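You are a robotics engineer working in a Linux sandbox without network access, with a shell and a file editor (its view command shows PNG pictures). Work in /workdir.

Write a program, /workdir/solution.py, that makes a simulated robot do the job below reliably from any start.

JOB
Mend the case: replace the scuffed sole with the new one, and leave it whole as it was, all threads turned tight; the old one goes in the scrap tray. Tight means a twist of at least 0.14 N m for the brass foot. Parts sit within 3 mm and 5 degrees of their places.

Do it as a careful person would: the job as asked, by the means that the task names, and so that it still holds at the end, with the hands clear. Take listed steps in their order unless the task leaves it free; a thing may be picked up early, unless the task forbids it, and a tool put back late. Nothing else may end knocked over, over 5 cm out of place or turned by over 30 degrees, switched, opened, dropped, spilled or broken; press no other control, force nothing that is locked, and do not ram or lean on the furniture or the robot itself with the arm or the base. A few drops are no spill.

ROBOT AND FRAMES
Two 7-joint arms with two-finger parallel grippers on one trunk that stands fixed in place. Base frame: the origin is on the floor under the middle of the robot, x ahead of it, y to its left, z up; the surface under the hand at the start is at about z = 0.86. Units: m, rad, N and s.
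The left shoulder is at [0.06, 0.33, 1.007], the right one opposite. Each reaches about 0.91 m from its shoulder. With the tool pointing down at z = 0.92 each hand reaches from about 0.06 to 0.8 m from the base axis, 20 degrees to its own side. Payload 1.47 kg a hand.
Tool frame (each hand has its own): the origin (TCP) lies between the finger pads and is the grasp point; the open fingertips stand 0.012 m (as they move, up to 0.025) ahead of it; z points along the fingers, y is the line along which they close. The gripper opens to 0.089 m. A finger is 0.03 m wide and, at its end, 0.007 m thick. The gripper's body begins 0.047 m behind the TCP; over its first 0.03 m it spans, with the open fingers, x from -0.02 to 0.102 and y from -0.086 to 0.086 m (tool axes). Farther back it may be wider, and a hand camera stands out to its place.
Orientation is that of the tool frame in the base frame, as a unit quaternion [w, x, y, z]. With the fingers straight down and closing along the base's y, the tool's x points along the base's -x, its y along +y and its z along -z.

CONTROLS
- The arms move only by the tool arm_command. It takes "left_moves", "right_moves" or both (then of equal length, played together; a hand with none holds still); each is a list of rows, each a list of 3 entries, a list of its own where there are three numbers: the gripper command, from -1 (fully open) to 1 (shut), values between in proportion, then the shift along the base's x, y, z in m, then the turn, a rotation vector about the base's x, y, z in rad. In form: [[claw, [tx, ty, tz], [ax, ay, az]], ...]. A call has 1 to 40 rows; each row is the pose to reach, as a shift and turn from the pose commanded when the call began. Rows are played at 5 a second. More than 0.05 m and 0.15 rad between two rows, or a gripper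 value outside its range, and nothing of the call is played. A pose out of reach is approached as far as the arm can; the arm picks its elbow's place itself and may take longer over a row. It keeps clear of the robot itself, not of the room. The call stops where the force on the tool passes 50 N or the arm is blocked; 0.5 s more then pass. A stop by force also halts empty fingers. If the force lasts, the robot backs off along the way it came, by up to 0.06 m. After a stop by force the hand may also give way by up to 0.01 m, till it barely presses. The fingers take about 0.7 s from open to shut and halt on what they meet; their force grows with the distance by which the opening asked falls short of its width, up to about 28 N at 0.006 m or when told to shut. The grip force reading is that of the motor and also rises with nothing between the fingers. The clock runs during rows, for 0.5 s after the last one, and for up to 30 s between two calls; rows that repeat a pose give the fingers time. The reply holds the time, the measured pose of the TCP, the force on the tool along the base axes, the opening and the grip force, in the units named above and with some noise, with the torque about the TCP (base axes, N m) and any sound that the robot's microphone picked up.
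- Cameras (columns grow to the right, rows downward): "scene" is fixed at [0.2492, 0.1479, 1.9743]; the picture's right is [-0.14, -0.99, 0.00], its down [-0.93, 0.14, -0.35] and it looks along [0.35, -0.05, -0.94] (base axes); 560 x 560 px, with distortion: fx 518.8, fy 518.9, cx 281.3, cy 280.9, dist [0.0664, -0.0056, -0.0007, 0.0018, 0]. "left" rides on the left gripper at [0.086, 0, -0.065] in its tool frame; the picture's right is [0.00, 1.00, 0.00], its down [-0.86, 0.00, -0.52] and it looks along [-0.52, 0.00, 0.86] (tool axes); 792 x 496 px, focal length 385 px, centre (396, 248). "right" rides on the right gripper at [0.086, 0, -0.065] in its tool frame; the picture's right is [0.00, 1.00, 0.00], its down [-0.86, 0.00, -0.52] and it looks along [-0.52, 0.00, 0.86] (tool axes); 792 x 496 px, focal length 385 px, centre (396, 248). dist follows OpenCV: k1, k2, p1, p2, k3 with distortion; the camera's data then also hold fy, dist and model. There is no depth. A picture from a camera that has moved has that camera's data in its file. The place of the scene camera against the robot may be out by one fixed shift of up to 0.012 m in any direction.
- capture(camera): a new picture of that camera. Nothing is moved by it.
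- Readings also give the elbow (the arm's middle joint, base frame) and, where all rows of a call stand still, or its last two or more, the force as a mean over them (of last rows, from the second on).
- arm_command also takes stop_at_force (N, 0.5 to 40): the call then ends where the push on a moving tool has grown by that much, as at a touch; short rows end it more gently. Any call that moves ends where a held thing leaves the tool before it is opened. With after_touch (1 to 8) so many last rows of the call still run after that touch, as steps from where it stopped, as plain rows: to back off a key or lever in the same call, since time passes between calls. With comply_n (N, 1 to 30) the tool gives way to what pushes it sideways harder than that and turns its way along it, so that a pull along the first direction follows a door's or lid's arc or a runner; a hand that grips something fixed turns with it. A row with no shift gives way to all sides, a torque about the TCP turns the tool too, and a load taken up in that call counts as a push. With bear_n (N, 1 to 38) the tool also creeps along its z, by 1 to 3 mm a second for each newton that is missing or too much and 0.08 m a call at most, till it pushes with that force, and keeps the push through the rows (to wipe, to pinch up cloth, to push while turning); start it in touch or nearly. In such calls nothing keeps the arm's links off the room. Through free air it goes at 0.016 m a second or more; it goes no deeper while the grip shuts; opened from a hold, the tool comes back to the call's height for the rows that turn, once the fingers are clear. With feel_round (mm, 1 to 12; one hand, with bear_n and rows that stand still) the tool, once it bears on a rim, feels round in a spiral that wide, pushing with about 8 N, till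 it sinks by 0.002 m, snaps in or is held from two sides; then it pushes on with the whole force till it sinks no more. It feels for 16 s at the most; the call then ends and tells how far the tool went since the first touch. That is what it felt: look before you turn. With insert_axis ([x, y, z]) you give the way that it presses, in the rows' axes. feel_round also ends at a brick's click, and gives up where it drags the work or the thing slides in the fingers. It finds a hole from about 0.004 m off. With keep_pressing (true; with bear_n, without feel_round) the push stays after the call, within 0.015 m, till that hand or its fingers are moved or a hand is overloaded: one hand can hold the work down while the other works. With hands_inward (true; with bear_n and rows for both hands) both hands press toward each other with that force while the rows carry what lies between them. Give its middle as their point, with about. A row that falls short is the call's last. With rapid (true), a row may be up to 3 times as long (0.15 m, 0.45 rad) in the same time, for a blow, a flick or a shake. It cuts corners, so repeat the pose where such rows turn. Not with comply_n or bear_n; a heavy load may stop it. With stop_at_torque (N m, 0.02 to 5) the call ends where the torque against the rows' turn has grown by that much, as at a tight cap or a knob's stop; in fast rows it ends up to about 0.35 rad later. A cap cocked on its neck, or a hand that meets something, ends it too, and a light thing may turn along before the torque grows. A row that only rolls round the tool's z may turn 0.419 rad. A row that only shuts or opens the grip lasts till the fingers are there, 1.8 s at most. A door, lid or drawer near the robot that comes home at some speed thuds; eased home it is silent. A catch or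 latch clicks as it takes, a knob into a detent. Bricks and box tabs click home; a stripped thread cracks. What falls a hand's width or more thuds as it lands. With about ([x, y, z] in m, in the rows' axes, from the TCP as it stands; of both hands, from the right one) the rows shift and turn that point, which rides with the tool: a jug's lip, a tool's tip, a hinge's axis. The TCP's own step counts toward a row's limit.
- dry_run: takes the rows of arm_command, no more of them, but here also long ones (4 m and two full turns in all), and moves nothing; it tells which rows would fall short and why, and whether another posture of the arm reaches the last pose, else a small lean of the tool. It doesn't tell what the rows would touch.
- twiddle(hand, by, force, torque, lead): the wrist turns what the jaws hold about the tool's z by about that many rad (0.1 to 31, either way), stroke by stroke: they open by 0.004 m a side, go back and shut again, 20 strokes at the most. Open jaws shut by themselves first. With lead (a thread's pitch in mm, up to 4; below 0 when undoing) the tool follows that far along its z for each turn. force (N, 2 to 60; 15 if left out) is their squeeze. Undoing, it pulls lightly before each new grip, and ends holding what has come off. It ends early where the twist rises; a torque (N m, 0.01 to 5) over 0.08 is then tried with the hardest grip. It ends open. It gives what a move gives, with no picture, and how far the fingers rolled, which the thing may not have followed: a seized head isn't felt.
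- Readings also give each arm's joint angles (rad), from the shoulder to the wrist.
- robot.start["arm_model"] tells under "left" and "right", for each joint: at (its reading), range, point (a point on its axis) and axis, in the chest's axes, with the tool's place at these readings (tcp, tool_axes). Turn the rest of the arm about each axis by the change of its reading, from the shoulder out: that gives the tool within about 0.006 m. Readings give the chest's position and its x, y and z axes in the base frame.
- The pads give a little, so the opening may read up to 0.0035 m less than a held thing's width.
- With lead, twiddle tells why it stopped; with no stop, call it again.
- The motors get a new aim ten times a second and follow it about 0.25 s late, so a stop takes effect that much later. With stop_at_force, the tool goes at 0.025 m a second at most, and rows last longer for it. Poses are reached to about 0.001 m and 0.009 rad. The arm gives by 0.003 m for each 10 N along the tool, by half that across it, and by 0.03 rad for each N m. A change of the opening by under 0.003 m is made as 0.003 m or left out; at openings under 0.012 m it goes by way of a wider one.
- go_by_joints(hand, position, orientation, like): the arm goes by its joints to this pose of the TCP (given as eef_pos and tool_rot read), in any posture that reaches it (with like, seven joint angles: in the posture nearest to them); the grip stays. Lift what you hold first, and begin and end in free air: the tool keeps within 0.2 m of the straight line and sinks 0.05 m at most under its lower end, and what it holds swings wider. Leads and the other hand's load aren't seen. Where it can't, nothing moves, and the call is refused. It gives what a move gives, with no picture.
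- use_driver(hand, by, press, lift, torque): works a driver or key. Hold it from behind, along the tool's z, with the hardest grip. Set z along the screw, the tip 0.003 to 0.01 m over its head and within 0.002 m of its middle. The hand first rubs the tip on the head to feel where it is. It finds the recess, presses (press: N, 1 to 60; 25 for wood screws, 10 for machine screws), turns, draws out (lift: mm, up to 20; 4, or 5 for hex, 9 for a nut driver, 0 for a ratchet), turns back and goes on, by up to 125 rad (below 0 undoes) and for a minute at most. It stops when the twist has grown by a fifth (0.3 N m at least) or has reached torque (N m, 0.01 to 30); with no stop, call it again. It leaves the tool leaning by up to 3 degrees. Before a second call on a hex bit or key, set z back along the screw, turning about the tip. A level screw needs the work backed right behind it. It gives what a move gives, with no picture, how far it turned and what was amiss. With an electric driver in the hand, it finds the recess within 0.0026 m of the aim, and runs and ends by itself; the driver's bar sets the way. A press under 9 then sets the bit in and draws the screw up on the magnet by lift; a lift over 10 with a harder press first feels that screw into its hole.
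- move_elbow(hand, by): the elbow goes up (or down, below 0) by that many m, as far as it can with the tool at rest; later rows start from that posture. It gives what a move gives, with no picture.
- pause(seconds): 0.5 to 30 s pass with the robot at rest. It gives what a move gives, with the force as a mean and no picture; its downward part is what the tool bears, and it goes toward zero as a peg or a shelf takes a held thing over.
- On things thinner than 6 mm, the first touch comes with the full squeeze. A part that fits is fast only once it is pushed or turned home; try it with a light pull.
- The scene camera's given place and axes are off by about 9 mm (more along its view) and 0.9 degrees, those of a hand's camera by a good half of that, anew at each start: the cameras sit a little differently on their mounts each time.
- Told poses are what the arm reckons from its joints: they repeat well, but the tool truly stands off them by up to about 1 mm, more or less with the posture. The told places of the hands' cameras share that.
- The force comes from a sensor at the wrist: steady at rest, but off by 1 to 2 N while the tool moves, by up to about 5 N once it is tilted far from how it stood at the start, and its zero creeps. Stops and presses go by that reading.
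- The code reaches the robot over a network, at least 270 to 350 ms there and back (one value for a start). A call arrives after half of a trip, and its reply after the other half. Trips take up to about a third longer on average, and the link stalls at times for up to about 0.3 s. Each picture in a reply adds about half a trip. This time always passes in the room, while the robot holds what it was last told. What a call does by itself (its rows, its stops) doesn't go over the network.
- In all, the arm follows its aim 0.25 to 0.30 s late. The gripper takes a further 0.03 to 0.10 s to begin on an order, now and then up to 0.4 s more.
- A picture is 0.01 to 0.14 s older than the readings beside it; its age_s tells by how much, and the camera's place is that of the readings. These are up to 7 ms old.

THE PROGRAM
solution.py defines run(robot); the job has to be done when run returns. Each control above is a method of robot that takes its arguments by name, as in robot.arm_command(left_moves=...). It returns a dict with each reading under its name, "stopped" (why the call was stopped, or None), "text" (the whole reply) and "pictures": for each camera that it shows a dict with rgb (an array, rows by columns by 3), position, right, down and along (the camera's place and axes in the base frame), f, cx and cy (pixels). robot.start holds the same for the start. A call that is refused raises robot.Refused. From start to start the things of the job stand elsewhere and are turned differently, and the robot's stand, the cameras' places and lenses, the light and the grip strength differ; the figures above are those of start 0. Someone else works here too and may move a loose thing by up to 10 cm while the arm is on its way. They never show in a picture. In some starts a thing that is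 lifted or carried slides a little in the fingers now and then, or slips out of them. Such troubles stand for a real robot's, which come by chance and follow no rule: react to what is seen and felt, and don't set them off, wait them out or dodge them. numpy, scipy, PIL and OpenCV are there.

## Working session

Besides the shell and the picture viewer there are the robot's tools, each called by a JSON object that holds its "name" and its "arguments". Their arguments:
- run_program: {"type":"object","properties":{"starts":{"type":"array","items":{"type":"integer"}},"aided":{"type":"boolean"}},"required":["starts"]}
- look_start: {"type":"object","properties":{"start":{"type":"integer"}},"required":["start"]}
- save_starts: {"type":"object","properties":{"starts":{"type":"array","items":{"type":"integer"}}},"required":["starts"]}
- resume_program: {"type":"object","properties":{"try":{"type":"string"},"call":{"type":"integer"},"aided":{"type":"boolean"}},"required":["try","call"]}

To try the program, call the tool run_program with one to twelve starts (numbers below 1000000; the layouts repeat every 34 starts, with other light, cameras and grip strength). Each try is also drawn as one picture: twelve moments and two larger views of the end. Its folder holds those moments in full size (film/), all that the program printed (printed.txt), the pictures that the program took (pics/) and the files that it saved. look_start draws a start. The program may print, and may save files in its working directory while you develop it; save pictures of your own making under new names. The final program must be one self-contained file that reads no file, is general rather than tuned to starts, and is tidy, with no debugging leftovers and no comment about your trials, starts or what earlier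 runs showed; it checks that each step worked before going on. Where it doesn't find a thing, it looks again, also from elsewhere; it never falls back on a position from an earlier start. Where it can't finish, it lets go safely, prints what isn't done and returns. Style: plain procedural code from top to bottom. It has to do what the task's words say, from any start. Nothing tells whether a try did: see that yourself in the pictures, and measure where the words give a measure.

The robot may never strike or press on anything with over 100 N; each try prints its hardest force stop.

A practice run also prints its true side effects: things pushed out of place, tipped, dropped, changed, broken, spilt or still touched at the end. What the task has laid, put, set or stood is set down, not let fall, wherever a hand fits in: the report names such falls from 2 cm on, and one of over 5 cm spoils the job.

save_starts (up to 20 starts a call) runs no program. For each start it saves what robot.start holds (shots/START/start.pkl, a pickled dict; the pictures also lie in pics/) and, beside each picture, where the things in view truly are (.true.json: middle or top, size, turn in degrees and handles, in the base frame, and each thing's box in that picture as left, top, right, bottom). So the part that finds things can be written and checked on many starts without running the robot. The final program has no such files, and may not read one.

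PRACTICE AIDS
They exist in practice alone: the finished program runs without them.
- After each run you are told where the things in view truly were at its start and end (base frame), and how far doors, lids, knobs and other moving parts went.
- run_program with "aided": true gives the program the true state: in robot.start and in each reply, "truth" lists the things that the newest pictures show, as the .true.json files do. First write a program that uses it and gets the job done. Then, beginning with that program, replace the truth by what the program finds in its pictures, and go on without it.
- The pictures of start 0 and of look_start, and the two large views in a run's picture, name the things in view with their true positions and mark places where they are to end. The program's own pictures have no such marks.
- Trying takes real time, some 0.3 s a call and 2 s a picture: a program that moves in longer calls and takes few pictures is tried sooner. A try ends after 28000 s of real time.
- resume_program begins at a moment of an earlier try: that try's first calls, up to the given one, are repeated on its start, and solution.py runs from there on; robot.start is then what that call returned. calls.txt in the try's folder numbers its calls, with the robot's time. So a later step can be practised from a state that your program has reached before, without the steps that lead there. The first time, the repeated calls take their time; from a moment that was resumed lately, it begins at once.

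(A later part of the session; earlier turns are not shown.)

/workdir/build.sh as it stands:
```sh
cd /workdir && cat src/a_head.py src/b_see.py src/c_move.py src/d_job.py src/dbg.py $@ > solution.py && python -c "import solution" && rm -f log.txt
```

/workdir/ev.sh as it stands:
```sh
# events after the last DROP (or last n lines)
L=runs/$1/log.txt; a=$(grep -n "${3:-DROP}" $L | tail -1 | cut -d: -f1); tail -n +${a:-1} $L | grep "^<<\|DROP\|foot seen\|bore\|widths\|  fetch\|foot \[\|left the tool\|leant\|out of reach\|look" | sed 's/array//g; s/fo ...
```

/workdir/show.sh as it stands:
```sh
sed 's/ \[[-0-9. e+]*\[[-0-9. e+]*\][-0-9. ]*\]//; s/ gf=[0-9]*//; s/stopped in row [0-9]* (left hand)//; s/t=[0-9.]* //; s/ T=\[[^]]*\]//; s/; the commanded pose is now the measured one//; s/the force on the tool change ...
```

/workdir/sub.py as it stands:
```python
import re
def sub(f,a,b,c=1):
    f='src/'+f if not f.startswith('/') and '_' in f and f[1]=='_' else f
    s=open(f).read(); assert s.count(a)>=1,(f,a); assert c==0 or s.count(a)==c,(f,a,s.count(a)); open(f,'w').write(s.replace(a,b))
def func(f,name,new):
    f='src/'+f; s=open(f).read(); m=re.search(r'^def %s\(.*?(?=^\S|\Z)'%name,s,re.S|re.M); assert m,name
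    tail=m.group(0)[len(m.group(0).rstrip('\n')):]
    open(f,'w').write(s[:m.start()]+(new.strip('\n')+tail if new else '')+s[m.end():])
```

{"name": "run_program", "arguments": {"starts": [11,17,23,24,25,26,27,28,29,30,31,33], "aided": true}}

```text
start 11: the program crashed; ended at 441 s after 197 calls; force stops 0; side effects: vanity guard is still touched; picture: runs/017_start11/film.png
truly, at the start (base frame, m): green vanity case middle [0.51, -0.022, 0.92], turned -78.0 degrees; new sole middle [0.792, 0.32, 0.882], turned -169.0 degrees; guard rim middle [0.515, -0.021, 0.968], turned -78.0 degrees; brass foot middle [0.451, 0.049, 0.98], turned -78.0 degrees; brass foot middle [0.485, -0.111, 0.98], turned -78.0 degrees; brass foot middle [0.544, 0.069, 0.98], turned -78.0 degrees; brass foot middle [0.578, -0.092, 0.98], turned -78.0 degrees; scuffed sole middle [0.515, -0.021, 0.974], turned -78.0 degrees; scrap tray top [0.569, -0.337, 0.863], turned -71.0 degrees
truly, at the end (base frame, m): green vanity case middle [0.454, -0.004, 0.92], turned -78.0 degrees; new sole middle [0.792, 0.32, 0.882], turned -169.0 degrees; guard rim middle [0.459, -0.003, 1.003], turned -78.0 degrees; brass foot middle [0.461, 0.47, 0.868], turned 45.0 degrees; brass foot middle [0.531, 0.47, 0.868], turned 32.0 degrees; brass foot middle [0.601, 0.465, 0.868], turned 54.0 degrees; brass foot middle [0.396, 0.47, 0.868], turned 11.0 degrees; scuffed sole middle [0.458, -0.003, 0.974], turned -78.0 degrees; scrap tray top [0.569, -0.337, 0.863], turned -71.0 degrees; scrap tray middle [0.569, -0.337, 0.875], turned -71.0 degrees; repair board middle [0.632, 0.27, 0.864], turned -92.0 degrees
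Traceback (most recent call last):
  File "solution.py", line 1567, in run
    take_rim_off()
    ~~~~~~~~~~~~^^
  File "solution.py", line 1445, in take_rim_off
    if pick_rim() and lay_aside("left", "rim", RIM):
                      ~~~~~~~~~^^^^^^^^^^^^^^^^^^^^
  File "solution.py", line 1099, in lay_aside
    if put_down(hand, name, shape, spot):
       ~~~~~~~~^^^^^^^^^^^^^^^^^^^^^^^^^
  File "solution.py", line 1625, in g
    r = f(*a, **k)
  File "solution.py", line 1078, in put_down
    if not carry_plate(hand, name, place + UP * 0.06, axes):
           ~~~~~~~~~~~^^^^^^^^^^^^^^^^^^^^^^^^^^^^^^^^^^^^^
  File "solution.py", line 1641, in carry_plate
    stage = next(f for f in (sys._getframe(i).f_code.co_name for i in range(1, 6)) if f in ("take_rim_off", "take_old_sole_off", "scrap_old_sole", "put_new_sole_on", "put_rim_on"))
StopIteration

start 17: the program crashed; ended at 569 s after 268 calls; force stops 0; side effects: vanity guard is still touched; picture: runs/017_start17/film.png
truly, at the start (base frame, m): green vanity case middle [0.575, 0.141, 0.92], turned -43.0 degrees; new sole middle [0.647, 0.533, 0.882], turned -105.0 degrees; guard rim middle [0.578, 0.145, 0.968], turned -43.0 degrees; brass foot middle [0.486, 0.166, 0.98], turned -43.0 degrees; brass foot middle [0.606, 0.054, 0.98], turned -43.0 degrees; brass foot middle [0.551, 0.235, 0.98], turned -43.0 degrees; brass foot middle [0.671, 0.124, 0.98], turned -43.0 degrees; scuffed sole middle [0.578, 0.145, 0.974], turned -43.0 degrees; scrap tray top [0.662, -0.177, 0.863], turned -116.0 degrees; scrap tray middle [0.662, -0.177, 0.875], turned -116.0 degrees
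truly, at the end (base frame, m): green vanity case middle [0.546, 0.151, 0.92], turned -43.0 degrees; new sole middle [0.647, 0.533, 0.882], turned -105.0 degrees; guard rim middle [0.549, 0.154, 1.003], turned -43.0 degrees; brass foot middle [0.275, 0.135, 0.868], turned 2.0 degrees; brass foot middle [0.267, 0.19, 0.871], turned -93.0 degrees; brass foot middle [0.381, 0.56, 0.868], turned 77.0 degrees; brass foot middle [0.465, -0.06, 0.868], turned -29.0 degrees; scuffed sole middle [0.549, 0.155, 0.974], turned -43.0 degrees; scrap tray top [0.662, -0.177, 0.863], turned -116.0 degrees; scrap tray middle [0.662, -0.177, 0.875], turned -116.0 degrees; repair board middle [0.606, 0.487, 0.864], turned -88.0 degrees
Traceback (most recent call last):
  File "solution.py", line 1567, in run
    take_rim_off()
    ~~~~~~~~~~~~^^
  File "solution.py", line 1445, in take_rim_off
    if pick_rim() and lay_aside("left", "rim", RIM):
                      ~~~~~~~~~^^^^^^^^^^^^^^^^^^^^
  File "solution.py", line 1099, in lay_aside
    if put_down(hand, name, shape, spot):
       ~~~~~~~~^^^^^^^^^^^^^^^^^^^^^^^^^
  File "solution.py", line 1625, in g
    r = f(*a, **k)
  File "solution.py", line 1078, in put_down
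    if not carry_plate(hand, name, place + UP * 0.06, axes):
           ~~~~~~~~~~~^^^^^^^^^^^^^^^^^^^^^^^^^^^^^^^^^^^^^
  File "solution.py", line 1641, in carry_plate
    stage = next(f for f in (sys._getframe(i).f_code.co_name for i in range(1, 6)) if f in ("take_rim_off", "take_old_sole_off", "scrap_old_sole", "put_new_sole_on", "put_rim_on"))
StopIteration

start 23: the program crashed; ended at 444 s after 199 calls; force stops 0; side effects: vanity guard is still touched; picture: runs/017_start23/film.png
truly, at the start (base frame, m): green vanity case middle [0.572, 0.138, 0.92], turned -50.0 degrees; new sole middle [0.62, 0.411, 0.882], turned -177.0 degrees; guard rim middle [0.575, 0.14, 0.968], turned -50.0 degrees; brass foot middle [0.486, 0.173, 0.98], turned -50.0 degrees; brass foot middle [0.591, 0.047, 0.98], turned -50.0 degrees; brass foot middle [0.559, 0.234, 0.98], turned -50.0 degrees; brass foot middle [0.664, 0.108, 0.98], turned -50.0 degrees; scuffed sole middle [0.575, 0.14, 0.974], turned -50.0 degrees; scrap tray top [0.644, -0.188, 0.863], turned -98.0 degrees; scrap tray middle [0.644, -0.188, 0.875], turned -98.0 degrees; repair board middle [0.566, 0.468, 0.864], turned -83.0 degrees
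truly, at the end (base frame, m): green vanity case middle [0.547, 0.152, 0.92], turned -50.0 degrees; new sole middle [0.62, 0.411, 0.882], turned -177.0 degrees; guard rim middle [0.55, 0.155, 1.003], turned -50.0 degrees; brass foot middle [0.445, -0.071, 0.868], turned -21.0 degrees; brass foot middle [0.351, 0.445, 0.868], turned 54.0 degrees; brass foot middle [0.28, 0.43, 0.868], turned 55.0 degrees; brass foot middle [0.36, 0.375, 0.868], turned -12.0 degrees; scuffed sole middle [0.55, 0.155, 0.974], turned -50.0 degrees; scrap tray top [0.644, -0.188, 0.863], turned -98.0 degrees; scrap tray middle [0.644, -0.188, 0.875], turned -98.0 degrees; repair board middle [0.566, 0.468, 0.864], turned -83.0 degrees; repair leaflet middle [0.962, 0.19, 0.993], turned -88.0 degrees
Traceback (most recent call last):
  File "solution.py", line 1567, in run
    take_rim_off()
    ~~~~~~~~~~~~^^
  File "solution.py", line 1445, in take_rim_off
    if pick_rim() and lay_aside("left", "rim", RIM):
                      ~~~~~~~~~^^^^^^^^^^^^^^^^^^^^
  File "solution.py", line 1099, in lay_aside
    if put_down(hand, name, shape, spot):
       ~~~~~~~~^^^^^^^^^^^^^^^^^^^^^^^^^
  File "solution.py", line 1625, in g
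    r = f(*a, **k)
  File "solution.py", line 1078, in put_down
    if not carry_plate(hand, name, place + UP * 0.06, axes):
           ~~~~~~~~~~~^^^^^^^^^^^^^^^^^^^^^^^^^^^^^^^^^^^^^
  File "solution.py", line 1641, in carry_plate
    stage = next(f for f in (sys._getframe(i).f_code.co_name for i in range(1, 6)) if f in ("take_rim_off", "take_old_sole_off", "scrap_old_sole", "put_new_sole_on", "put_rim_on"))
StopIteration

start 24: the program crashed; ended at 441 s after 199 calls; force stops 0; side effects: vanity guard is still touched; picture: runs/017_start24/film.png
truly, at the start (base frame, m): green vanity case middle [0.639, 0.18, 0.92], turned -85.0 degrees; new sole middle [0.68, 0.486, 0.882], turned -72.0 degrees; guard rim middle [0.644, 0.18, 0.968], turned -85.0 degrees; brass foot middle [0.589, 0.258, 0.98], turned -85.0 degrees; brass foot middle [0.603, 0.095, 0.98], turned -85.0 degrees; brass foot middle [0.684, 0.266, 0.98], turned -85.0 degrees; brass foot middle [0.698, 0.103, 0.98], turned -85.0 degrees; scuffed sole middle [0.644, 0.18, 0.974], turned -85.0 degrees; scrap tray top [0.652, -0.146, 0.863], turned -58.0 degrees; scrap tray middle [0.652, -0.146, 0.875], turned -58.0 degrees
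truly, at the end (base frame, m): green vanity case middle [0.585, 0.215, 0.92], turned -86.0 degrees; new sole middle [0.68, 0.486, 0.882], turned -72.0 degrees; guard rim middle [0.589, 0.215, 1.003], turned -86.0 degrees; brass foot middle [0.381, 0.405, 0.868], turned 21.0 degrees; brass foot middle [0.365, 0.474, 0.868], turned 17.0 degrees; brass foot middle [0.44, 0.545, 0.868], turned -42.0 degrees; brass foot middle [0.431, 0.475, 0.868], turned -16.0 degrees; scuffed sole middle [0.59, 0.215, 0.974], turned -86.0 degrees; scrap tray top [0.652, -0.146, 0.863], turned -58.0 degrees; repair board middle [0.654, 0.496, 0.864], turned -100.0 degrees; scrap tray middle [0.652, -0.146, 0.875], turned -58.0 degrees
Traceback (most recent call last):
  File "solution.py", line 1567, in run
    take_rim_off()
    ~~~~~~~~~~~~^^
  File "solution.py", line 1445, in take_rim_off
    if pick_rim() and lay_aside("left", "rim", RIM):
                      ~~~~~~~~~^^^^^^^^^^^^^^^^^^^^
  File "solution.py", line 1099, in lay_aside
    if put_down(hand, name, shape, spot):
       ~~~~~~~~^^^^^^^^^^^^^^^^^^^^^^^^^
  File "solution.py", line 1625, in g
    r = f(*a, **k)
  File "solution.py", line 1078, in put_down
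    if not carry_plate(hand, name, place + UP * 0.06, axes):
           ~~~~~~~~~~~^^^^^^^^^^^^^^^^^^^^^^^^^^^^^^^^^^^^^
  File "solution.py", line 1641, in carry_plate
    stage = next(f for f in (sys._getframe(i).f_code.co_name for i in range(1, 6)) if f in ("take_rim_off", "take_old_sole_off", "scrap_old_sole", "put_new_sole_on", "put_rim_on"))
StopIteration

start 25: the program crashed; ended at 423 s after 187 calls; force stops 0; side effects: vanity guard is still touched; picture: runs/017_start25/film.png
truly, at the start (base frame, m): green vanity case middle [0.531, 0.121, 0.92], turned -82.0 degrees; new sole middle [0.672, 0.509, 0.882], turned 108.0 degrees; guard rim middle [0.536, 0.122, 0.968], turned -82.0 degrees; brass foot middle [0.477, 0.196, 0.98], turned -82.0 degrees; brass foot middle [0.5, 0.034, 0.98], turned -82.0 degrees; brass foot middle [0.571, 0.21, 0.98], turned -82.0 degrees; brass foot middle [0.594, 0.047, 0.98], turned -82.0 degrees; scuffed sole middle [0.536, 0.122, 0.974], turned -82.0 degrees; scrap tray top [0.724, -0.162, 0.863], turned -96.0 degrees
truly, at the end (base frame, m): green vanity case middle [0.531, 0.122, 0.92], turned -82.0 degrees; new sole middle [0.672, 0.509, 0.882], turned 108.0 degrees; guard rim middle [0.535, 0.122, 1.003], turned -81.0 degrees; brass foot middle [0.4, 0.376, 0.868], turned -4.0 degrees; brass foot middle [0.411, 0.446, 0.868], turned 46.0 degrees; brass foot middle [0.335, 0.375, 0.868], turned -20.0 degrees; scuffed sole middle [0.536, 0.122, 0.974], turned -82.0 degrees; scrap tray top [0.724, -0.162, 0.863], turned -96.0 degrees; scrap tray middle [0.724, -0.162, 0.875], turned -96.0 degrees; repair board middle [0.638, 0.446, 0.864], turned -107.0 degrees
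Traceback (most recent call last):
  File "solution.py", line 1567, in run
    take_rim_off()
    ~~~~~~~~~~~~^^
  File "solution.py", line 1445, in take_rim_off
    if pick_rim() and lay_aside("left", "rim", RIM):
                      ~~~~~~~~~^^^^^^^^^^^^^^^^^^^^
  File "solution.py", line 1099, in lay_aside
    if put_down(hand, name, shape, spot):
       ~~~~~~~~^^^^^^^^^^^^^^^^^^^^^^^^^
  File "solution.py", line 1625, in g
    r = f(*a, **k)
  File "solution.py", line 1078, in put_down
    if not carry_plate(hand, name, place + UP * 0.06, axes):
           ~~~~~~~~~~~^^^^^^^^^^^^^^^^^^^^^^^^^^^^^^^^^^^^^
  File "solution.py", line 1641, in carry_plate
    stage = next(f for f in (sys._getframe(i).f_code.co_name for i in range(1, 6)) if f in ("take_rim_off", "take_old_sole_off", "scrap_old_sole", "put_new_sole_on", "put_rim_on"))
StopIteration

start 26: the program crashed; ended at 447 s after 199 calls; force stops 0; side effects: vanity guard is still touched; picture: runs/017_start26/film.png
truly, at the start (base frame, m): green vanity case middle [0.584, 0.096, 0.92], turned -62.0 degrees; new sole middle [0.588, 0.412, 0.882], turned -6.0 degrees; guard rim middle [0.588, 0.098, 0.968], turned -62.0 degrees; brass foot middle [0.507, 0.148, 0.98], turned -62.0 degrees; brass foot middle [0.584, 0.003, 0.98], turned -62.0 degrees; brass foot middle [0.591, 0.193, 0.98], turned -62.0 degrees; brass foot middle [0.668, 0.048, 0.98], turned -62.0 degrees; scuffed sole middle [0.588, 0.098, 0.974], turned -62.0 degrees; scrap tray top [0.642, -0.221, 0.863], turned -81.0 degrees
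truly, at the end (base frame, m): green vanity case middle [0.533, 0.12, 0.92], turned -63.0 degrees; new sole middle [0.588, 0.412, 0.882], turned -6.0 degrees; guard rim middle [0.538, 0.122, 1.003], turned -63.0 degrees; brass foot middle [0.275, 0.135, 0.868], turned -22.0 degrees; brass foot middle [0.404, 0.564, 0.868], turned 56.0 degrees; brass foot middle [0.334, 0.564, 0.868], turned 73.0 degrees; brass foot middle [0.264, 0.19, 0.868], turned -54.0 degrees; scuffed sole middle [0.538, 0.122, 0.974], turned -62.0 degrees; scrap tray top [0.642, -0.221, 0.863], turned -81.0 degrees; scrap tray middle [0.642, -0.221, 0.875], turned -81.0 degrees; repair board middle [0.637, 0.441, 0.864], turned -82.0 degrees
Traceback (most recent call last):
  File "solution.py", line 1567, in run
    take_rim_off()
    ~~~~~~~~~~~~^^
  File "solution.py", line 1445, in take_rim_off
    if pick_rim() and lay_aside("left", "rim", RIM):
                      ~~~~~~~~~^^^^^^^^^^^^^^^^^^^^
  File "solution.py", line 1099, in lay_aside
    if put_down(hand, name, shape, spot):
       ~~~~~~~~^^^^^^^^^^^^^^^^^^^^^^^^^
  File "solution.py", line 1625, in g
    r = f(*a, **k)
  File "solution.py", line 1078, in put_down
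    if not carry_plate(hand, name, place + UP * 0.06, axes):
           ~~~~~~~~~~~^^^^^^^^^^^^^^^^^^^^^^^^^^^^^^^^^^^^^
  File "solution.py", line 1641, in carry_plate
    stage = next(f for f in (sys._getframe(i).f_code.co_name for i in range(1, 6)) if f in ("take_rim_off", "take_old_sole_off", "scrap_old_sole", "put_new_sole_on", "put_rim_on"))
StopIteration

start 27: the program crashed; ended at 420 s after 185 calls; force stops 0; side effects: vanity guard is still touched; picture: runs/017_start27/film.png
truly, at the start (base frame, m): green vanity case middle [0.456, 0.14, 0.92], turned -80.0 degrees; new sole middle [0.658, 0.516, 0.882], turned -78.0 degrees; guard rim middle [0.46, 0.141, 0.968], turned -80.0 degrees; brass foot middle [0.399, 0.213, 0.98], turned -80.0 degrees; brass foot middle [0.427, 0.052, 0.98], turned -80.0 degrees; brass foot middle [0.493, 0.23, 0.98], turned -80.0 degrees; brass foot middle [0.521, 0.068, 0.98], turned -80.0 degrees; scuffed sole middle [0.46, 0.141, 0.974], turned -80.0 degrees; scrap tray top [0.661, -0.151, 0.863], turned -92.0 degrees
truly, at the end (base frame, m): green vanity case middle [0.456, 0.14, 0.92], turned -80.0 degrees; new sole middle [0.658, 0.516, 0.882], turned -78.0 degrees; guard rim middle [0.46, 0.141, 1.004], turned -80.0 degrees; brass foot middle [0.235, 0.12, 0.868], turned -118.0 degrees; brass foot middle [0.305, 0.605, 0.868], turned 77.0 degrees; brass foot middle [0.225, 0.19, 0.868], turned -68.0 degrees; brass foot middle [0.37, 0.605, 0.868], turned 64.0 degrees; scuffed sole middle [0.46, 0.141, 0.974], turned -80.0 degrees; scrap tray top [0.661, -0.151, 0.863], turned -92.0 degrees; scrap tray middle [0.661, -0.151, 0.875], turned -92.0 degrees; repair board middle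 [0.592, 0.46, 0.864], turned -91.0 degrees
Traceback (most recent call last):
  File "solution.py", line 1567, in run
    take_rim_off()
    ~~~~~~~~~~~~^^
  File "solution.py", line 1445, in take_rim_off
    if pick_rim() and lay_aside("left", "rim", RIM):
                      ~~~~~~~~~^^^^^^^^^^^^^^^^^^^^
  File "solution.py", line 1099, in lay_aside
    if put_down(hand, name, shape, spot):
       ~~~~~~~~^^^^^^^^^^^^^^^^^^^^^^^^^
  File "solution.py", line 1625, in g
    r = f(*a, **k)
  File "solution.py", line 1078, in put_down
    if not carry_plate(hand, name, place + UP * 0.06, axes):
           ~~~~~~~~~~~^^^^^^^^^^^^^^^^^^^^^^^^^^^^^^^^^^^^^
  File "solution.py", line 1641, in carry_plate
    stage = next(f for f in (sys._getframe(i).f_code.co_name for i in range(1, 6)) if f in ("take_rim_off", "take_old_sole_off", "scrap_old_sole", "put_new_sole_on", "put_rim_on"))
StopIteration

start 28: the program crashed; ended at 413 s after 185 calls; force stops 0; side effects: vanity guard is still touched; picture: runs/017_start28/film.png
truly, at the start (base frame, m): green vanity case middle [0.504, 0.053, 0.92], turned -116.0 degrees; new sole middle [0.626, 0.378, 0.882], turned -17.0 degrees; guard rim middle [0.508, 0.051, 0.968], turned -116.0 degrees; brass foot middle [0.502, 0.146, 0.98], turned -116.0 degrees; brass foot middle [0.429, -0.001, 0.98], turned -116.0 degrees; brass foot middle [0.587, 0.104, 0.98], turned -116.0 degrees; brass foot middle [0.514, -0.043, 0.98], turned -116.0 degrees; scuffed sole middle [0.508, 0.051, 0.974], turned -116.0 degrees; scrap tray top [0.57, -0.264, 0.863], turned -76.0 degrees; scrap tray middle [0.57, -0.264, 0.875], turned -76.0 degrees; repair board middle [0.588, 0.367, 0.864], turned -101.0 degrees
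truly, at the end (base frame, m): green vanity case middle [0.503, 0.053, 0.92], turned -116.0 degrees; new sole middle [0.626, 0.378, 0.882], turned -17.0 degrees; guard rim middle [0.507, 0.052, 1.003], turned -115.0 degrees; brass foot middle [0.36, 0.35, 0.868], turned -27.0 degrees; brass foot middle [0.295, 0.38, 0.868], turned 23.0 degrees; brass foot middle [0.311, 0.445, 0.868], turned -40.0 degrees; brass foot middle [0.375, 0.415, 0.868], turned -9.0 degrees; scuffed sole middle [0.507, 0.051, 0.974], turned -116.0 degrees; scrap tray top [0.57, -0.264, 0.863], turned -76.0 degrees; repair board middle [0.588, 0.367, 0.864], turned -101.0 degrees; scrap tray middle [0.57, -0.264, 0.875], turned -76.0 degrees
Traceback (most recent call last):
  File "solution.py", line 1567, in run
    take_rim_off()
    ~~~~~~~~~~~~^^
  File "solution.py", line 1445, in take_rim_off
    if pick_rim() and lay_aside("left", "rim", RIM):
                      ~~~~~~~~~^^^^^^^^^^^^^^^^^^^^
  File "solution.py", line 1099, in lay_aside
    if put_down(hand, name, shape, spot):
       ~~~~~~~~^^^^^^^^^^^^^^^^^^^^^^^^^
  File "solution.py", line 1625, in g
    r = f(*a, **k)
  File "solution.py", line 1078, in put_down
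    if not carry_plate(hand, name, place + UP * 0.06, axes):
           ~~~~~~~~~~~^^^^^^^^^^^^^^^^^^^^^^^^^^^^^^^^^^^^^
  File "solution.py", line 1641, in carry_plate
    stage = next(f for f in (sys._getframe(i).f_code.co_name for i in range(1, 6)) if f in ("take_rim_off", "take_old_sole_off", "scrap_old_sole", "put_new_sole_on", "put_rim_on"))
StopIteration

start 29: the program crashed; ended at 417 s after 185 calls; force stops 0; side effects: vanity guard is still touched; picture: runs/017_start29/film.png
truly, at the start (base frame, m): green vanity case middle [0.498, 0.189, 0.92], turned -128.0 degrees; new sole middle [0.675, 0.604, 0.882], turned -135.0 degrees; guard rim middle [0.501, 0.187, 0.968], turned -128.0 degrees; brass foot middle [0.515, 0.28, 0.98], turned -128.0 degrees; brass foot middle [0.413, 0.152, 0.98], turned -128.0 degrees; brass foot middle [0.589, 0.221, 0.98], turned -128.0 degrees; brass foot middle [0.487, 0.093, 0.98], turned -128.0 degrees; scuffed sole middle [0.501, 0.187, 0.974], turned -128.0 degrees; scrap tray top [0.581, -0.138, 0.863], turned -88.0 degrees; scrap tray middle [0.581, -0.138, 0.875], turned -88.0 degrees
truly, at the end (base frame, m): green vanity case middle [0.498, 0.19, 0.92], turned -128.0 degrees; new sole middle [0.675, 0.604, 0.882], turned -135.0 degrees; guard rim middle [0.502, 0.187, 1.003], turned -128.0 degrees; brass foot middle [0.22, 0.15, 0.868], turned -126.0 degrees; brass foot middle [0.435, -0.089, 0.868], turned -97.0 degrees; brass foot middle [0.309, 0.625, 0.868], turned -26.0 degrees; brass foot middle [0.284, 0.255, 0.868], turned 18.0 degrees; scuffed sole middle [0.502, 0.187, 0.974], turned -128.0 degrees; scrap tray top [0.581, -0.138, 0.863], turned -88.0 degrees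; repair board middle [0.553, 0.518, 0.864], turned -82.0 degrees; scrap tray middle [0.581, -0.138, 0.875], turned -88.0 degrees
Traceback (most recent call last):
  File "solution.py", line 1567, in run
    take_rim_off()
    ~~~~~~~~~~~~^^
  File "solution.py", line 1445, in take_rim_off
    if pick_rim() and lay_aside("left", "rim", RIM):
                      ~~~~~~~~~^^^^^^^^^^^^^^^^^^^^
  File "solution.py", line 1099, in lay_aside
    if put_down(hand, name, shape, spot):
       ~~~~~~~~^^^^^^^^^^^^^^^^^^^^^^^^^
  File "solution.py", line 1625, in g
    r = f(*a, **k)
  File "solution.py", line 1078, in put_down
    if not carry_plate(hand, name, place + UP * 0.06, axes):
           ~~~~~~~~~~~^^^^^^^^^^^^^^^^^^^^^^^^^^^^^^^^^^^^^
  File "solution.py", line 1641, in carry_plate
    stage = next(f for f in (sys._getframe(i).f_code.co_name for i in range(1, 6)) if f in ("take_rim_off", "take_old_sole_off", "scrap_old_sole", "put_new_sole_on", "put_rim_on"))
StopIteration

start 30: the program crashed; ended at 414 s after 185 calls; force stops 0; side effects: vanity guard is still touched; picture: runs/017_start30/film.png
truly, at the start (base frame, m): green vanity case middle [0.532, 0.105, 0.92], turned -98.0 degrees; new sole middle [0.733, 0.475, 0.882], turned 26.0 degrees; guard rim middle [0.537, 0.105, 0.968], turned -98.0 degrees; brass foot middle [0.501, 0.192, 0.98], turned -98.0 degrees; brass foot middle [0.479, 0.03, 0.98], turned -98.0 degrees; brass foot middle [0.595, 0.18, 0.98], turned -98.0 degrees; brass foot middle [0.573, 0.017, 0.98], turned -98.0 degrees; scuffed sole middle [0.537, 0.105, 0.974], turned -98.0 degrees; scrap tray top [0.548, -0.21, 0.863], turned -100.0 degrees; scrap tray middle [0.548, -0.21, 0.875], turned -100.0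 degrees
truly, at the end (base frame, m): green vanity case middle [0.533, 0.107, 0.92], turned -98.0 degrees; new sole middle [0.733, 0.475, 0.882], turned 26.0 degrees; guard rim middle [0.538, 0.107, 1.004], turned -98.0 degrees; brass foot middle [0.451, 0.38, 0.868], turned 0.0 degrees; brass foot middle [0.32, 0.38, 0.868], turned -3.0 degrees; brass foot middle [0.46, 0.45, 0.868], turned -38.0 degrees; brass foot middle [0.385, 0.38, 0.868], turned -33.0 degrees; scuffed sole middle [0.538, 0.106, 0.974], turned -97.0 degrees; scrap tray top [0.548, -0.21, 0.863], turned -100.0 degrees; scrap tray middle [0.548, -0.21, 0.875], turned -100.0 degrees; repair board middle [0.672, 0.444, 0.864], turned -95.0 degrees
Traceback (most recent call last):
  File "solution.py", line 1567, in run
    take_rim_off()
    ~~~~~~~~~~~~^^
  File "solution.py", line 1445, in take_rim_off
    if pick_rim() and lay_aside("left", "rim", RIM):
                      ~~~~~~~~~^^^^^^^^^^^^^^^^^^^^
  File "solution.py", line 1099, in lay_aside
    if put_down(hand, name, shape, spot):
       ~~~~~~~~^^^^^^^^^^^^^^^^^^^^^^^^^
  File "solution.py", line 1625, in g
    r = f(*a, **k)
  File "solution.py", line 1078, in put_down
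    if not carry_plate(hand, name, place + UP * 0.06, axes):
           ~~~~~~~~~~~^^^^^^^^^^^^^^^^^^^^^^^^^^^^^^^^^^^^^
  File "solution.py", line 1641, in carry_plate
    stage = next(f for f in (sys._getframe(i).f_code.co_name for i in range(1, 6)) if f in ("take_rim_off", "take_old_sole_off", "scrap_old_sole", "put_new_sole_on", "put_rim_on"))
StopIteration

start 31: the program ran to its end; ended at 153 s after 76 calls; force stops 0; side effects: none; picture: runs/017_start31/film.png
truly, at the start (base frame, m): green vanity case middle [0.576, 0.034, 0.92], turned -68.0 degrees; new sole middle [0.637, 0.35, 0.882], turned -151.0 degrees; guard rim middle [0.58, 0.036, 0.968], turned -68.0 degrees; brass foot middle [0.505, 0.094, 0.98], turned -68.0 degrees; brass foot middle [0.568, -0.058, 0.98], turned -68.0 degrees; brass foot middle [0.593, 0.13, 0.98], turned -68.0 degrees; brass foot middle [0.655, -0.022, 0.98], turned -68.0 degrees; scuffed sole middle [0.58, 0.036, 0.974], turned -68.0 degrees; scrap tray top [0.674, -0.294, 0.863], turned -70.0 degrees
truly, at the end (base frame, m): green vanity case middle [0.511, 0.067, 0.92], turned -68.0 degrees; new sole middle [0.637, 0.35, 0.882], turned -151.0 degrees; guard rim middle [0.515, 0.069, 0.968], turned -68.0 degrees; brass foot middle [0.44, 0.127, 0.983], turned 154.0 degrees; brass foot middle [0.502, -0.025, 0.98], turned -68.0 degrees; brass foot middle [0.528, 0.163, 0.98], turned -68.0 degrees; brass foot middle [0.59, 0.011, 0.98], turned -68.0 degrees; scuffed sole middle [0.515, 0.069, 0.974], turned -68.0 degrees; scrap tray top [0.674, -0.294, 0.863], turned -70.0 degrees
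Stopped: there is no room left on the table. Not done: take the feet off, take the rim off, take the old sole off, put the old sole in the tray, put the new sole on, put the rim on, screw the feet tight, put the case back in its place.

start 33: the program crashed; ended at 440 s after 200 calls; force stops 0; side effects: vanity guard is still touched; picture: runs/017_start33/film.png
truly, at the start (base frame, m): green vanity case middle [0.581, -0.009, 0.92], turned -62.0 degrees; new sole middle [0.71, 0.35, 0.882], turned -74.0 degrees; guard rim middle [0.584, -0.007, 0.968], turned -62.0 degrees; brass foot middle [0.504, 0.043, 0.98], turned -62.0 degrees; brass foot middle [0.581, -0.102, 0.98], turned -62.0 degrees; brass foot middle [0.588, 0.087, 0.98], turned -62.0 degrees; brass foot middle [0.665, -0.058, 0.98], turned -62.0 degrees; scuffed sole middle [0.584, -0.007, 0.974], turned -62.0 degrees; scrap tray top [0.656, -0.327, 0.863], turned -87.0 degrees; repair board middle [0.6, 0.299, 0.864], turned -86.0 degrees
truly, at the end (base frame, m): green vanity case middle [0.472, 0.009, 0.92], turned -62.0 degrees; new sole middle [0.71, 0.35, 0.882], turned -74.0 degrees; guard rim middle [0.477, 0.011, 1.003], turned -62.0 degrees; brass foot middle [0.385, 0.465, 0.868], turned 67.0 degrees; brass foot middle [0.545, 0.481, 0.868], turned 54.0 degrees; brass foot middle [0.475, 0.475, 0.868], turned 10.0 degrees; scuffed sole middle [0.476, 0.011, 0.974], turned -62.0 degrees; scrap tray top [0.656, -0.327, 0.863], turned -87.0 degrees; repair board middle [0.6, 0.299, 0.864], turned -86.0 degrees; scrap tray middle [0.656, -0.327, 0.875], turned -87.0 degrees
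Traceback (most recent call last):
  File "solution.py", line 1567, in run
    take_rim_off()
    ~~~~~~~~~~~~^^
  File "solution.py", line 1445, in take_rim_off
    if pick_rim() and lay_aside("left", "rim", RIM):
                      ~~~~~~~~~^^^^^^^^^^^^^^^^^^^^
  File "solution.py", line 1099, in lay_aside
    if put_down(hand, name, shape, spot):
       ~~~~~~~~^^^^^^^^^^^^^^^^^^^^^^^^^
  File "solution.py", line 1625, in g
    r = f(*a, **k)
  File "solution.py", line 1078, in put_down
    if not carry_plate(hand, name, place + UP * 0.06, axes):
           ~~~~~~~~~~~^^^^^^^^^^^^^^^^^^^^^^^^^^^^^^^^^^^^^
  File "solution.py", line 1641, in carry_plate
    stage = next(f for f in (sys._getframe(i).f_code.co_name for i in range(1, 6)) if f in ("take_rim_off", "take_old_sole_off", "scrap_old_sole", "put_new_sole_on", "put_rim_on"))
StopIteration
```

```bash
cd /workdir && python - <<'E'
from sub import *
sub('/workdir/src/x4.py','''stage = next(f for f in (sys._getframe(i).f_code.co_name for i in range(1, 6)) if f in''','''import traceback
    stage = next(f for f in (x.name for x in traceback.extract_stack()) if f in''')
open('src/dbg.py','a').write('''

_run0 = run
def run(robot):
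    import traceback
    try:
        _run0(robot)
    except Exception as e:
        traceback.print_exc(file=_log); print("CRASH", repr(e)[:100], traceback.extract_tb(e.__traceback__)[-1][1:3])
''')
E
python tplan.py runs/017_start{31,17,26,27,29,23,33,11}; grep -n "left the tool\|thud\|leant\|out of reach" runs/017_*/log.txt | cut -c1-60,170-300; sh ev.sh 017_start17 400 "survey" | grep -v "^#" | cut -c1-150 | tail -22
```

```text
runs/017_start31 there is no room left on the table 0
017_start17 slide [0. 0.] reach 0.637 sole 0.46 0.38 rim 0.28 feet [0.29 0.56 0.38 0.33] 0.3
017_start26 slide [-0.042  0.042] reach 0.613 sole 0.45 0.38 rim 0.31 feet [0.29 0.25 0.42 0.37] 0.3
017_start27 slide [0. 0.] reach 0.522 sole 0.43 0.34 rim 0.28 feet [0.25 0.58 0.42 0.37] 0.3
017_start29 slide [0. 0.] reach 0.530 sole 0.46 0.36 rim 0.24 feet [0.26 0.24 0.56 0.39] 0.3
017_start23 slide [-0.032  0.024] reach 0.613 sole 0.46 0.36 rim 0.27 feet [0.55 0.3  0.24 0.31] 0.3
017_start33 slide [-0.119  0.016] reach 0.611 sole 0.63 0.30 rim 0.29 feet [0.43 0.36 0.49 0.3 ] 0.3
017_start11 slide [-0.048  0.013] reach 0.613 sole 0.54 0.29 rim 0.31 feet [0.42 0.36 0.49 0.55] 0.3
runs/017_start17/log.txt:197:#147 t=323.8 l 27r [1.00 [-3.11T=[-0.02, 0.02, 0.0] gap=0.0000 gf=23 j=0.8,-0.6,-0.2,2.4,-0.1,1.4,0.0 stopped in row 23 (left hand): the held thing left the tool;
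<< unscrew True  F 458 176 1012 -177/0; F 577 64 980 -43/0; F 522 246 980 -43/0; F 642 134 980 -43/0
<< park_foot   F 275 135 868 2/0; F 577 64 980 -43/0; F 522 246 980 -43/0; F 642 134 980 -43/0
<< slide_case   F 275 135 868 2/0; F 577 64 980 -43/0; F 522 246 980 -43/0; F 642 134 980 -43/0
<< unscrew True  F 275 135 868 2/0; F 577 64 980 -43/0; F 522 245 980 -43/0; F 642 133 1011 146/1
<< park_foot   F 275 135 868 2/0; F 577 64 980 -43/0; F 522 245 980 -43/0; F 465 -60 868 -29/0
<< slide_case   F 275 135 868 2/0; F 577 64 980 -43/0; F 522 245 980 -43/0; F 465 -60 868 -29/0
<< unscrew True  F 275 135 868 2/0; F 576 64 1012 155/0; F 522 245 980 -43/0; F 465 -60 868 -29/0
fetch -90.0 -0.37 0.025 0.01
<< fetch_foot  
bore 1.0
widths [(0.022), (0.022)]
widths [(0.022), (0.022), (0.022)]
<< tip_foot   F 275 135 868 2/0; F 360 -42 871 -90/90; F 522 245 980 -43/0; F 465 -60 868 -29/0
bore 0.58
widths [(0.0204), (0.0236)]
widths [(0.0204), (0.0236), (0.0204)]
<< pick_foot   F 275 135 868 2/0; F 359 -39 891 -71/90; F 522 245 980 -43/0; F 465 -60 868 -29/0
<< park_foot   F 275 135 868 2/0; F 267 190 871 -93/90; F 522 245 980 -43/0; F 465 -60 868 -29/0
<< slide_case   F 275 135 868 2/0; F 267 190 871 -93/90; F 522 245 980 -43/0; F 465 -60 868 -29/0
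<< unscrew True  F 275 135 868 2/0; F 267 190 871 -93/90; F 522 246 1011 179/0; F 465 -60 868 -29/0
<< park_foot   F 275 135 868 2/0; F 267 190 871 -93/90; F 381 560 868 77/0; F 465 -60 868 -29/0
<< pick_rim True  F 275 135 868 2/0; F 267 190 871 -93/90; F 381 560 868 77/0; F 465 -60 868 -29/0
```

View /workdir/pics/a.png

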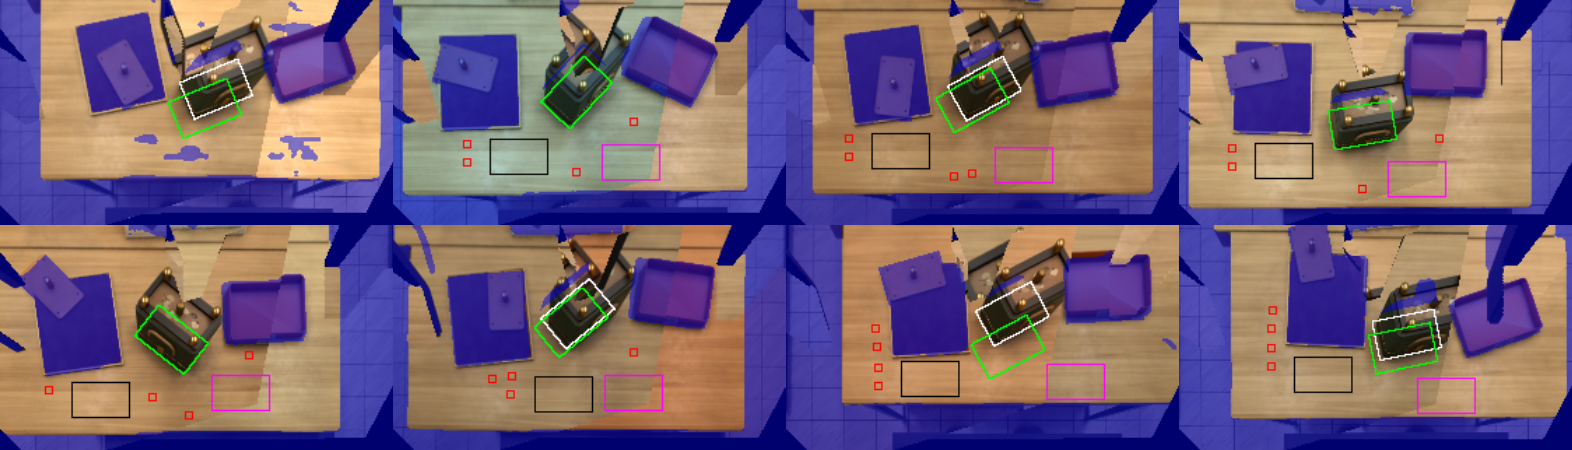

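```bash
cd /workdir && python - <<'E'
import glob,re,collections
for d in sorted(glob.glob('runs/01[237]_*')):
    L=open(d+'/log.txt').read().split('\n'); ref=[]; W=collections.Counter(); f=''; last=None; edge=None
    for l in L:
        if l.startswith('>> '): f=l[3:]
        if f=='unscrew' and '_torque' in l: ref.append(int(float(re.search(r'gap=([0-9.]+)',l).group(1))*1e4+.5))
        if l.startswith('     foot ['): edge=l.split()[-1]
        if 'widths' in l: last=tuple(int(float(x)*1e4+.5) for x in re.findall(r'\(([0-9.]+)\)',l))
        elif last and (l.startswith('<<') or l.startswith('>>')): W[last+((edge,) if len(set(last))>1 else ())]+=1; last=None
    if W: print(d[5:],dict(collections.Counter(ref)),' '.join('%s%s'%('/'.join(map(str,k)),'x%d'%v if v>1 else '') for k,v in W.items()))
E
grep -n "     foot \[" runs/017_start17/log.txt; awk '/^#17[0-9] |^#18[0-9] |^#19[0-9] |^#20[0-9] /' runs/017_start17/log.txt | sh show.sh 110 | tail -24
```

```text
012_start0 {} 220/220/220x2 212/212/212x2 216/216/212/1.0
012_start1 {} 213/213/213 216/216/216x2 219/219/219
012_start10 {} 216/216/216 213/213/213x2 219/219/219
012_start15 {} 220/220/220x3 216/211/211/1.0
012_start2 {} 216/216/216x2 211/211/211 221/221/221
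012_start22 {} 219/219/219 216/216/216x2 213/213/213 216/213/213/1.0
012_start3 {} 215/215/215x2 215/211/211/1.0 211/211/211
012_start5 {} 219/219/219x3 213/213/213
012_start6 {} 221/221/221x2 216/216/216 216/211/211/0.98
012_start8 {} 216/216/216x4 212/212/212x3
013_start13 {} 221/221/221x2 218/218/218x2 221/241/235/245/211/235/0.48 218/160/156/211/0.7 211/211/211 201/241/160/221/0.64 218/211/211/0.86 204/235/204/0.59 245/235/218/0.48
013_start14 {} 213/213/213x2 217/217/217x2 203/241/234/161/241/157/217/0.64 220/220/220x4 206/234/206/0.59 213/157/213/0.66 227/206/234/0.73 213/234/213/0.45
013_start16 {} 216/216/216x2 213/213/213x2 156/213/156/213/0.66
013_start18 {} 221/221/221x3 216/216/216x4 239/216/239/0.73 216/155/216/0.73 160/212/155/212/0.5 160/212/155/212/0.68
013_start19 {} 220/220/220x4 212/212/212x3 216/241/241/212/238/0.68 158/212/155/212/0.45 212/155/212/0.61 216/216/216
013_start20 {} 221/221/221
013_start21 {} 220/220/220x2 213/213/213x3 217/217/217x3 243/160/217/0.77 217/217/213/0.95 160/217/156/217/0.39 217/213/213/0.75 160/213/156/213/0.61
013_start4 {} 220/220/220x3 236/236/236 212/236/212/0.68 216/212/212/0.93 244/156/216/0.73
013_start7 {} 213/213/213x2 232/209/239/0.68 217/217/217x4 220/220/220
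017_start17 {} 220/220/220 204/236/204/0.48
227:     foot [368.7  13.4 860. ] [-1.2  0.3  0. ] 0.61
267:     foot [357.4 -40.  860. ] [-1.3  1.   0. ] 0.48
#186 l 2r -> p=[359.9 -40.7 885.8] f=-0.23 l=0.26 F=[-0.1, 0.3, -0.3] gap=0.0356 j=0.7,0.1,0.2,2.1,-0.0,0.9,0.
#187 l 4r -> p=[359.7 -39.8 926.6] f=-0.23 l=0.26 F=[0.0, 0.3, -0.2] gap=0.0356 j=0.7,0.1,0.2,2.1,-0.0,1.0,0.9
#188 l 3r -> p=[383.1 -40.  929.3] f=0.35 l=20.28 F=[0.1, 0.1, -0.2] gap=0.0448 j=0.6,0.3,0.1,1.7,0.2,1.4,0.7 
#189 l 2r -> p=[381.8 -40.  926.1] f=0.35 l=20.28 F=[-0.1, -0.1, -0.2] gap=0.0448 j=0.6,0.3,0.1,1.8,0.2,1.3,0.
#190 l 17r{'_force': 4.0} -> p=[367.6 -40.9 887.5] f=0.35 l=20.28 F=[0.0, 0.0, 0.3] gap=0.0448 j=0.6,0.3,0.1,1
#191 l 2r -> p=[367.8 -40.4 888.4] f=0.35 l=20.28 F=[0.2, 0.1, -0.5] gap=0.0448 j=0.6,0.3,0.1,1.9,0.2,1.2,0.7 
#192 l 2r -> p=[368.3 -40.7 888.6] f=0.35 l=20.28 F=[0.8, -0.1, 0.9] gap=0.0220 j=0.6,0.3,0.1,1.9,0.2,1.2,0.7 
#193 l 3r -> p=[367.6 -40.4 908. ] f=0.35 l=20.28 F=[0.0, -0.1, -0.9] gap=0.0220 j=0.6,0.3,0.1,1.8,0.2,1.3,0.7
#194 l 12r -> p=[344.3 -39.2 908.6] f=-0.26 l=54.92 F=[-0.4, 0.6, -1.1] gap=0.0220 j=0.9,-0.0,0.4,2.5,-1.4,0.9
#195 l 16r{'_force': 4.0} -> p=[344.5 -39.6 886.8] f=-0.13 l=54.92 F=[-0.7, 0.4, 0.0] gap=0.0220 j=0.9,0.0,0.4
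#196 l 2r -> p=[344.5 -39.5 886.8] f=-0.13 l=54.92 F=[-0.6, 0.7, -0.2] gap=0.0360 j=0.9,0.0,0.4,2.5,-1.4,0.9,2
#197 l 4r -> p=[311.7 -39.7 909.8] f=-0.39 l=55.28 F=[-0.5, 0.6, -0.6] gap=0.0360 j=0.9,-0.0,0.4,2.5,-1.3,1.0,
#198 l 3r -> p=[ 312.2  -39.7 1049.8] f=-0.26 l=55.28 F=[-0.1, 0.5, -0.3] gap=0.0600 j=0.9,-0.3,0.4,2.4,-1.0,1
#199 l 7r -> p=[ 359.5  -40.1 1049.8] f=-51.03 l=0.23 F=[-0.1, 0.1, -0.3] gap=0.0600 j=1.0,-0.0,-0.1,1.8,-0.0,
#200 look left look<find_foot<pick_foot
#201 l 2r -> p=[ 360.1  -40.7 1049.8] f=-45.18 l=0.26 F=[-0.1, 0.2, -0.2] gap=0.0440 j=1.0,-0.0,-0.1,1.8,-0.0,
#202 l 3r -> p=[359.7 -41.  932.5] f=-45.18 l=0.26 F=[-0.2, 0.0, -0.4] gap=0.0440 j=0.9,0.1,-0.1,2.1,0.0,1.0,0
#203 look left look<pick_foot<g
#204 l 3r -> p=[357.8 -40.  922. ] f=-45.18 l=0.26 F=[-0.2, -0.2, -0.5] gap=0.0440 j=0.9,0.1,-0.1,2.1,0.0,1.0,
#205 l 17r{'_force': 4.0} -> p=[357.1 -39.9 883.6] f=-45.18 l=0.23 F=[-0.1, 0.4, 0.3] gap=0.0440 j=0.9,0.1,-0.
#206 l 2r -> p=[357.4 -40.3 885.9] f=-45.18 l=0.36 F=[-0.1, 0.1, -0.4] gap=0.0440 j=0.9,0.1,-0.0,2.2,0.0,0.9,0
#207 l 2r -> p=[357.4 -40.2 885.8] f=-45.18 l=0.26 F=[0.0, 0.1, -0.4] gap=0.0204 j=0.9,0.1,-0.0,2.2,0.0,0.9,0.
#208 l 2r -> p=[357.4 -40.2 885.8] f=-45.18 l=0.26 F=[0.0, 0.1, -0.5] gap=0.0380 j=0.9,0.1,-0.0,2.2,0.0,0.9,0.
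#209 l 6r -> p=[358.  -39.9 885.8] f=-135.08 l=0.26 F=[-0.3, 0.3, -0.4] gap=0.0380 j=0.8,0.1,0.1,2.2,-0.0,0.9,
```

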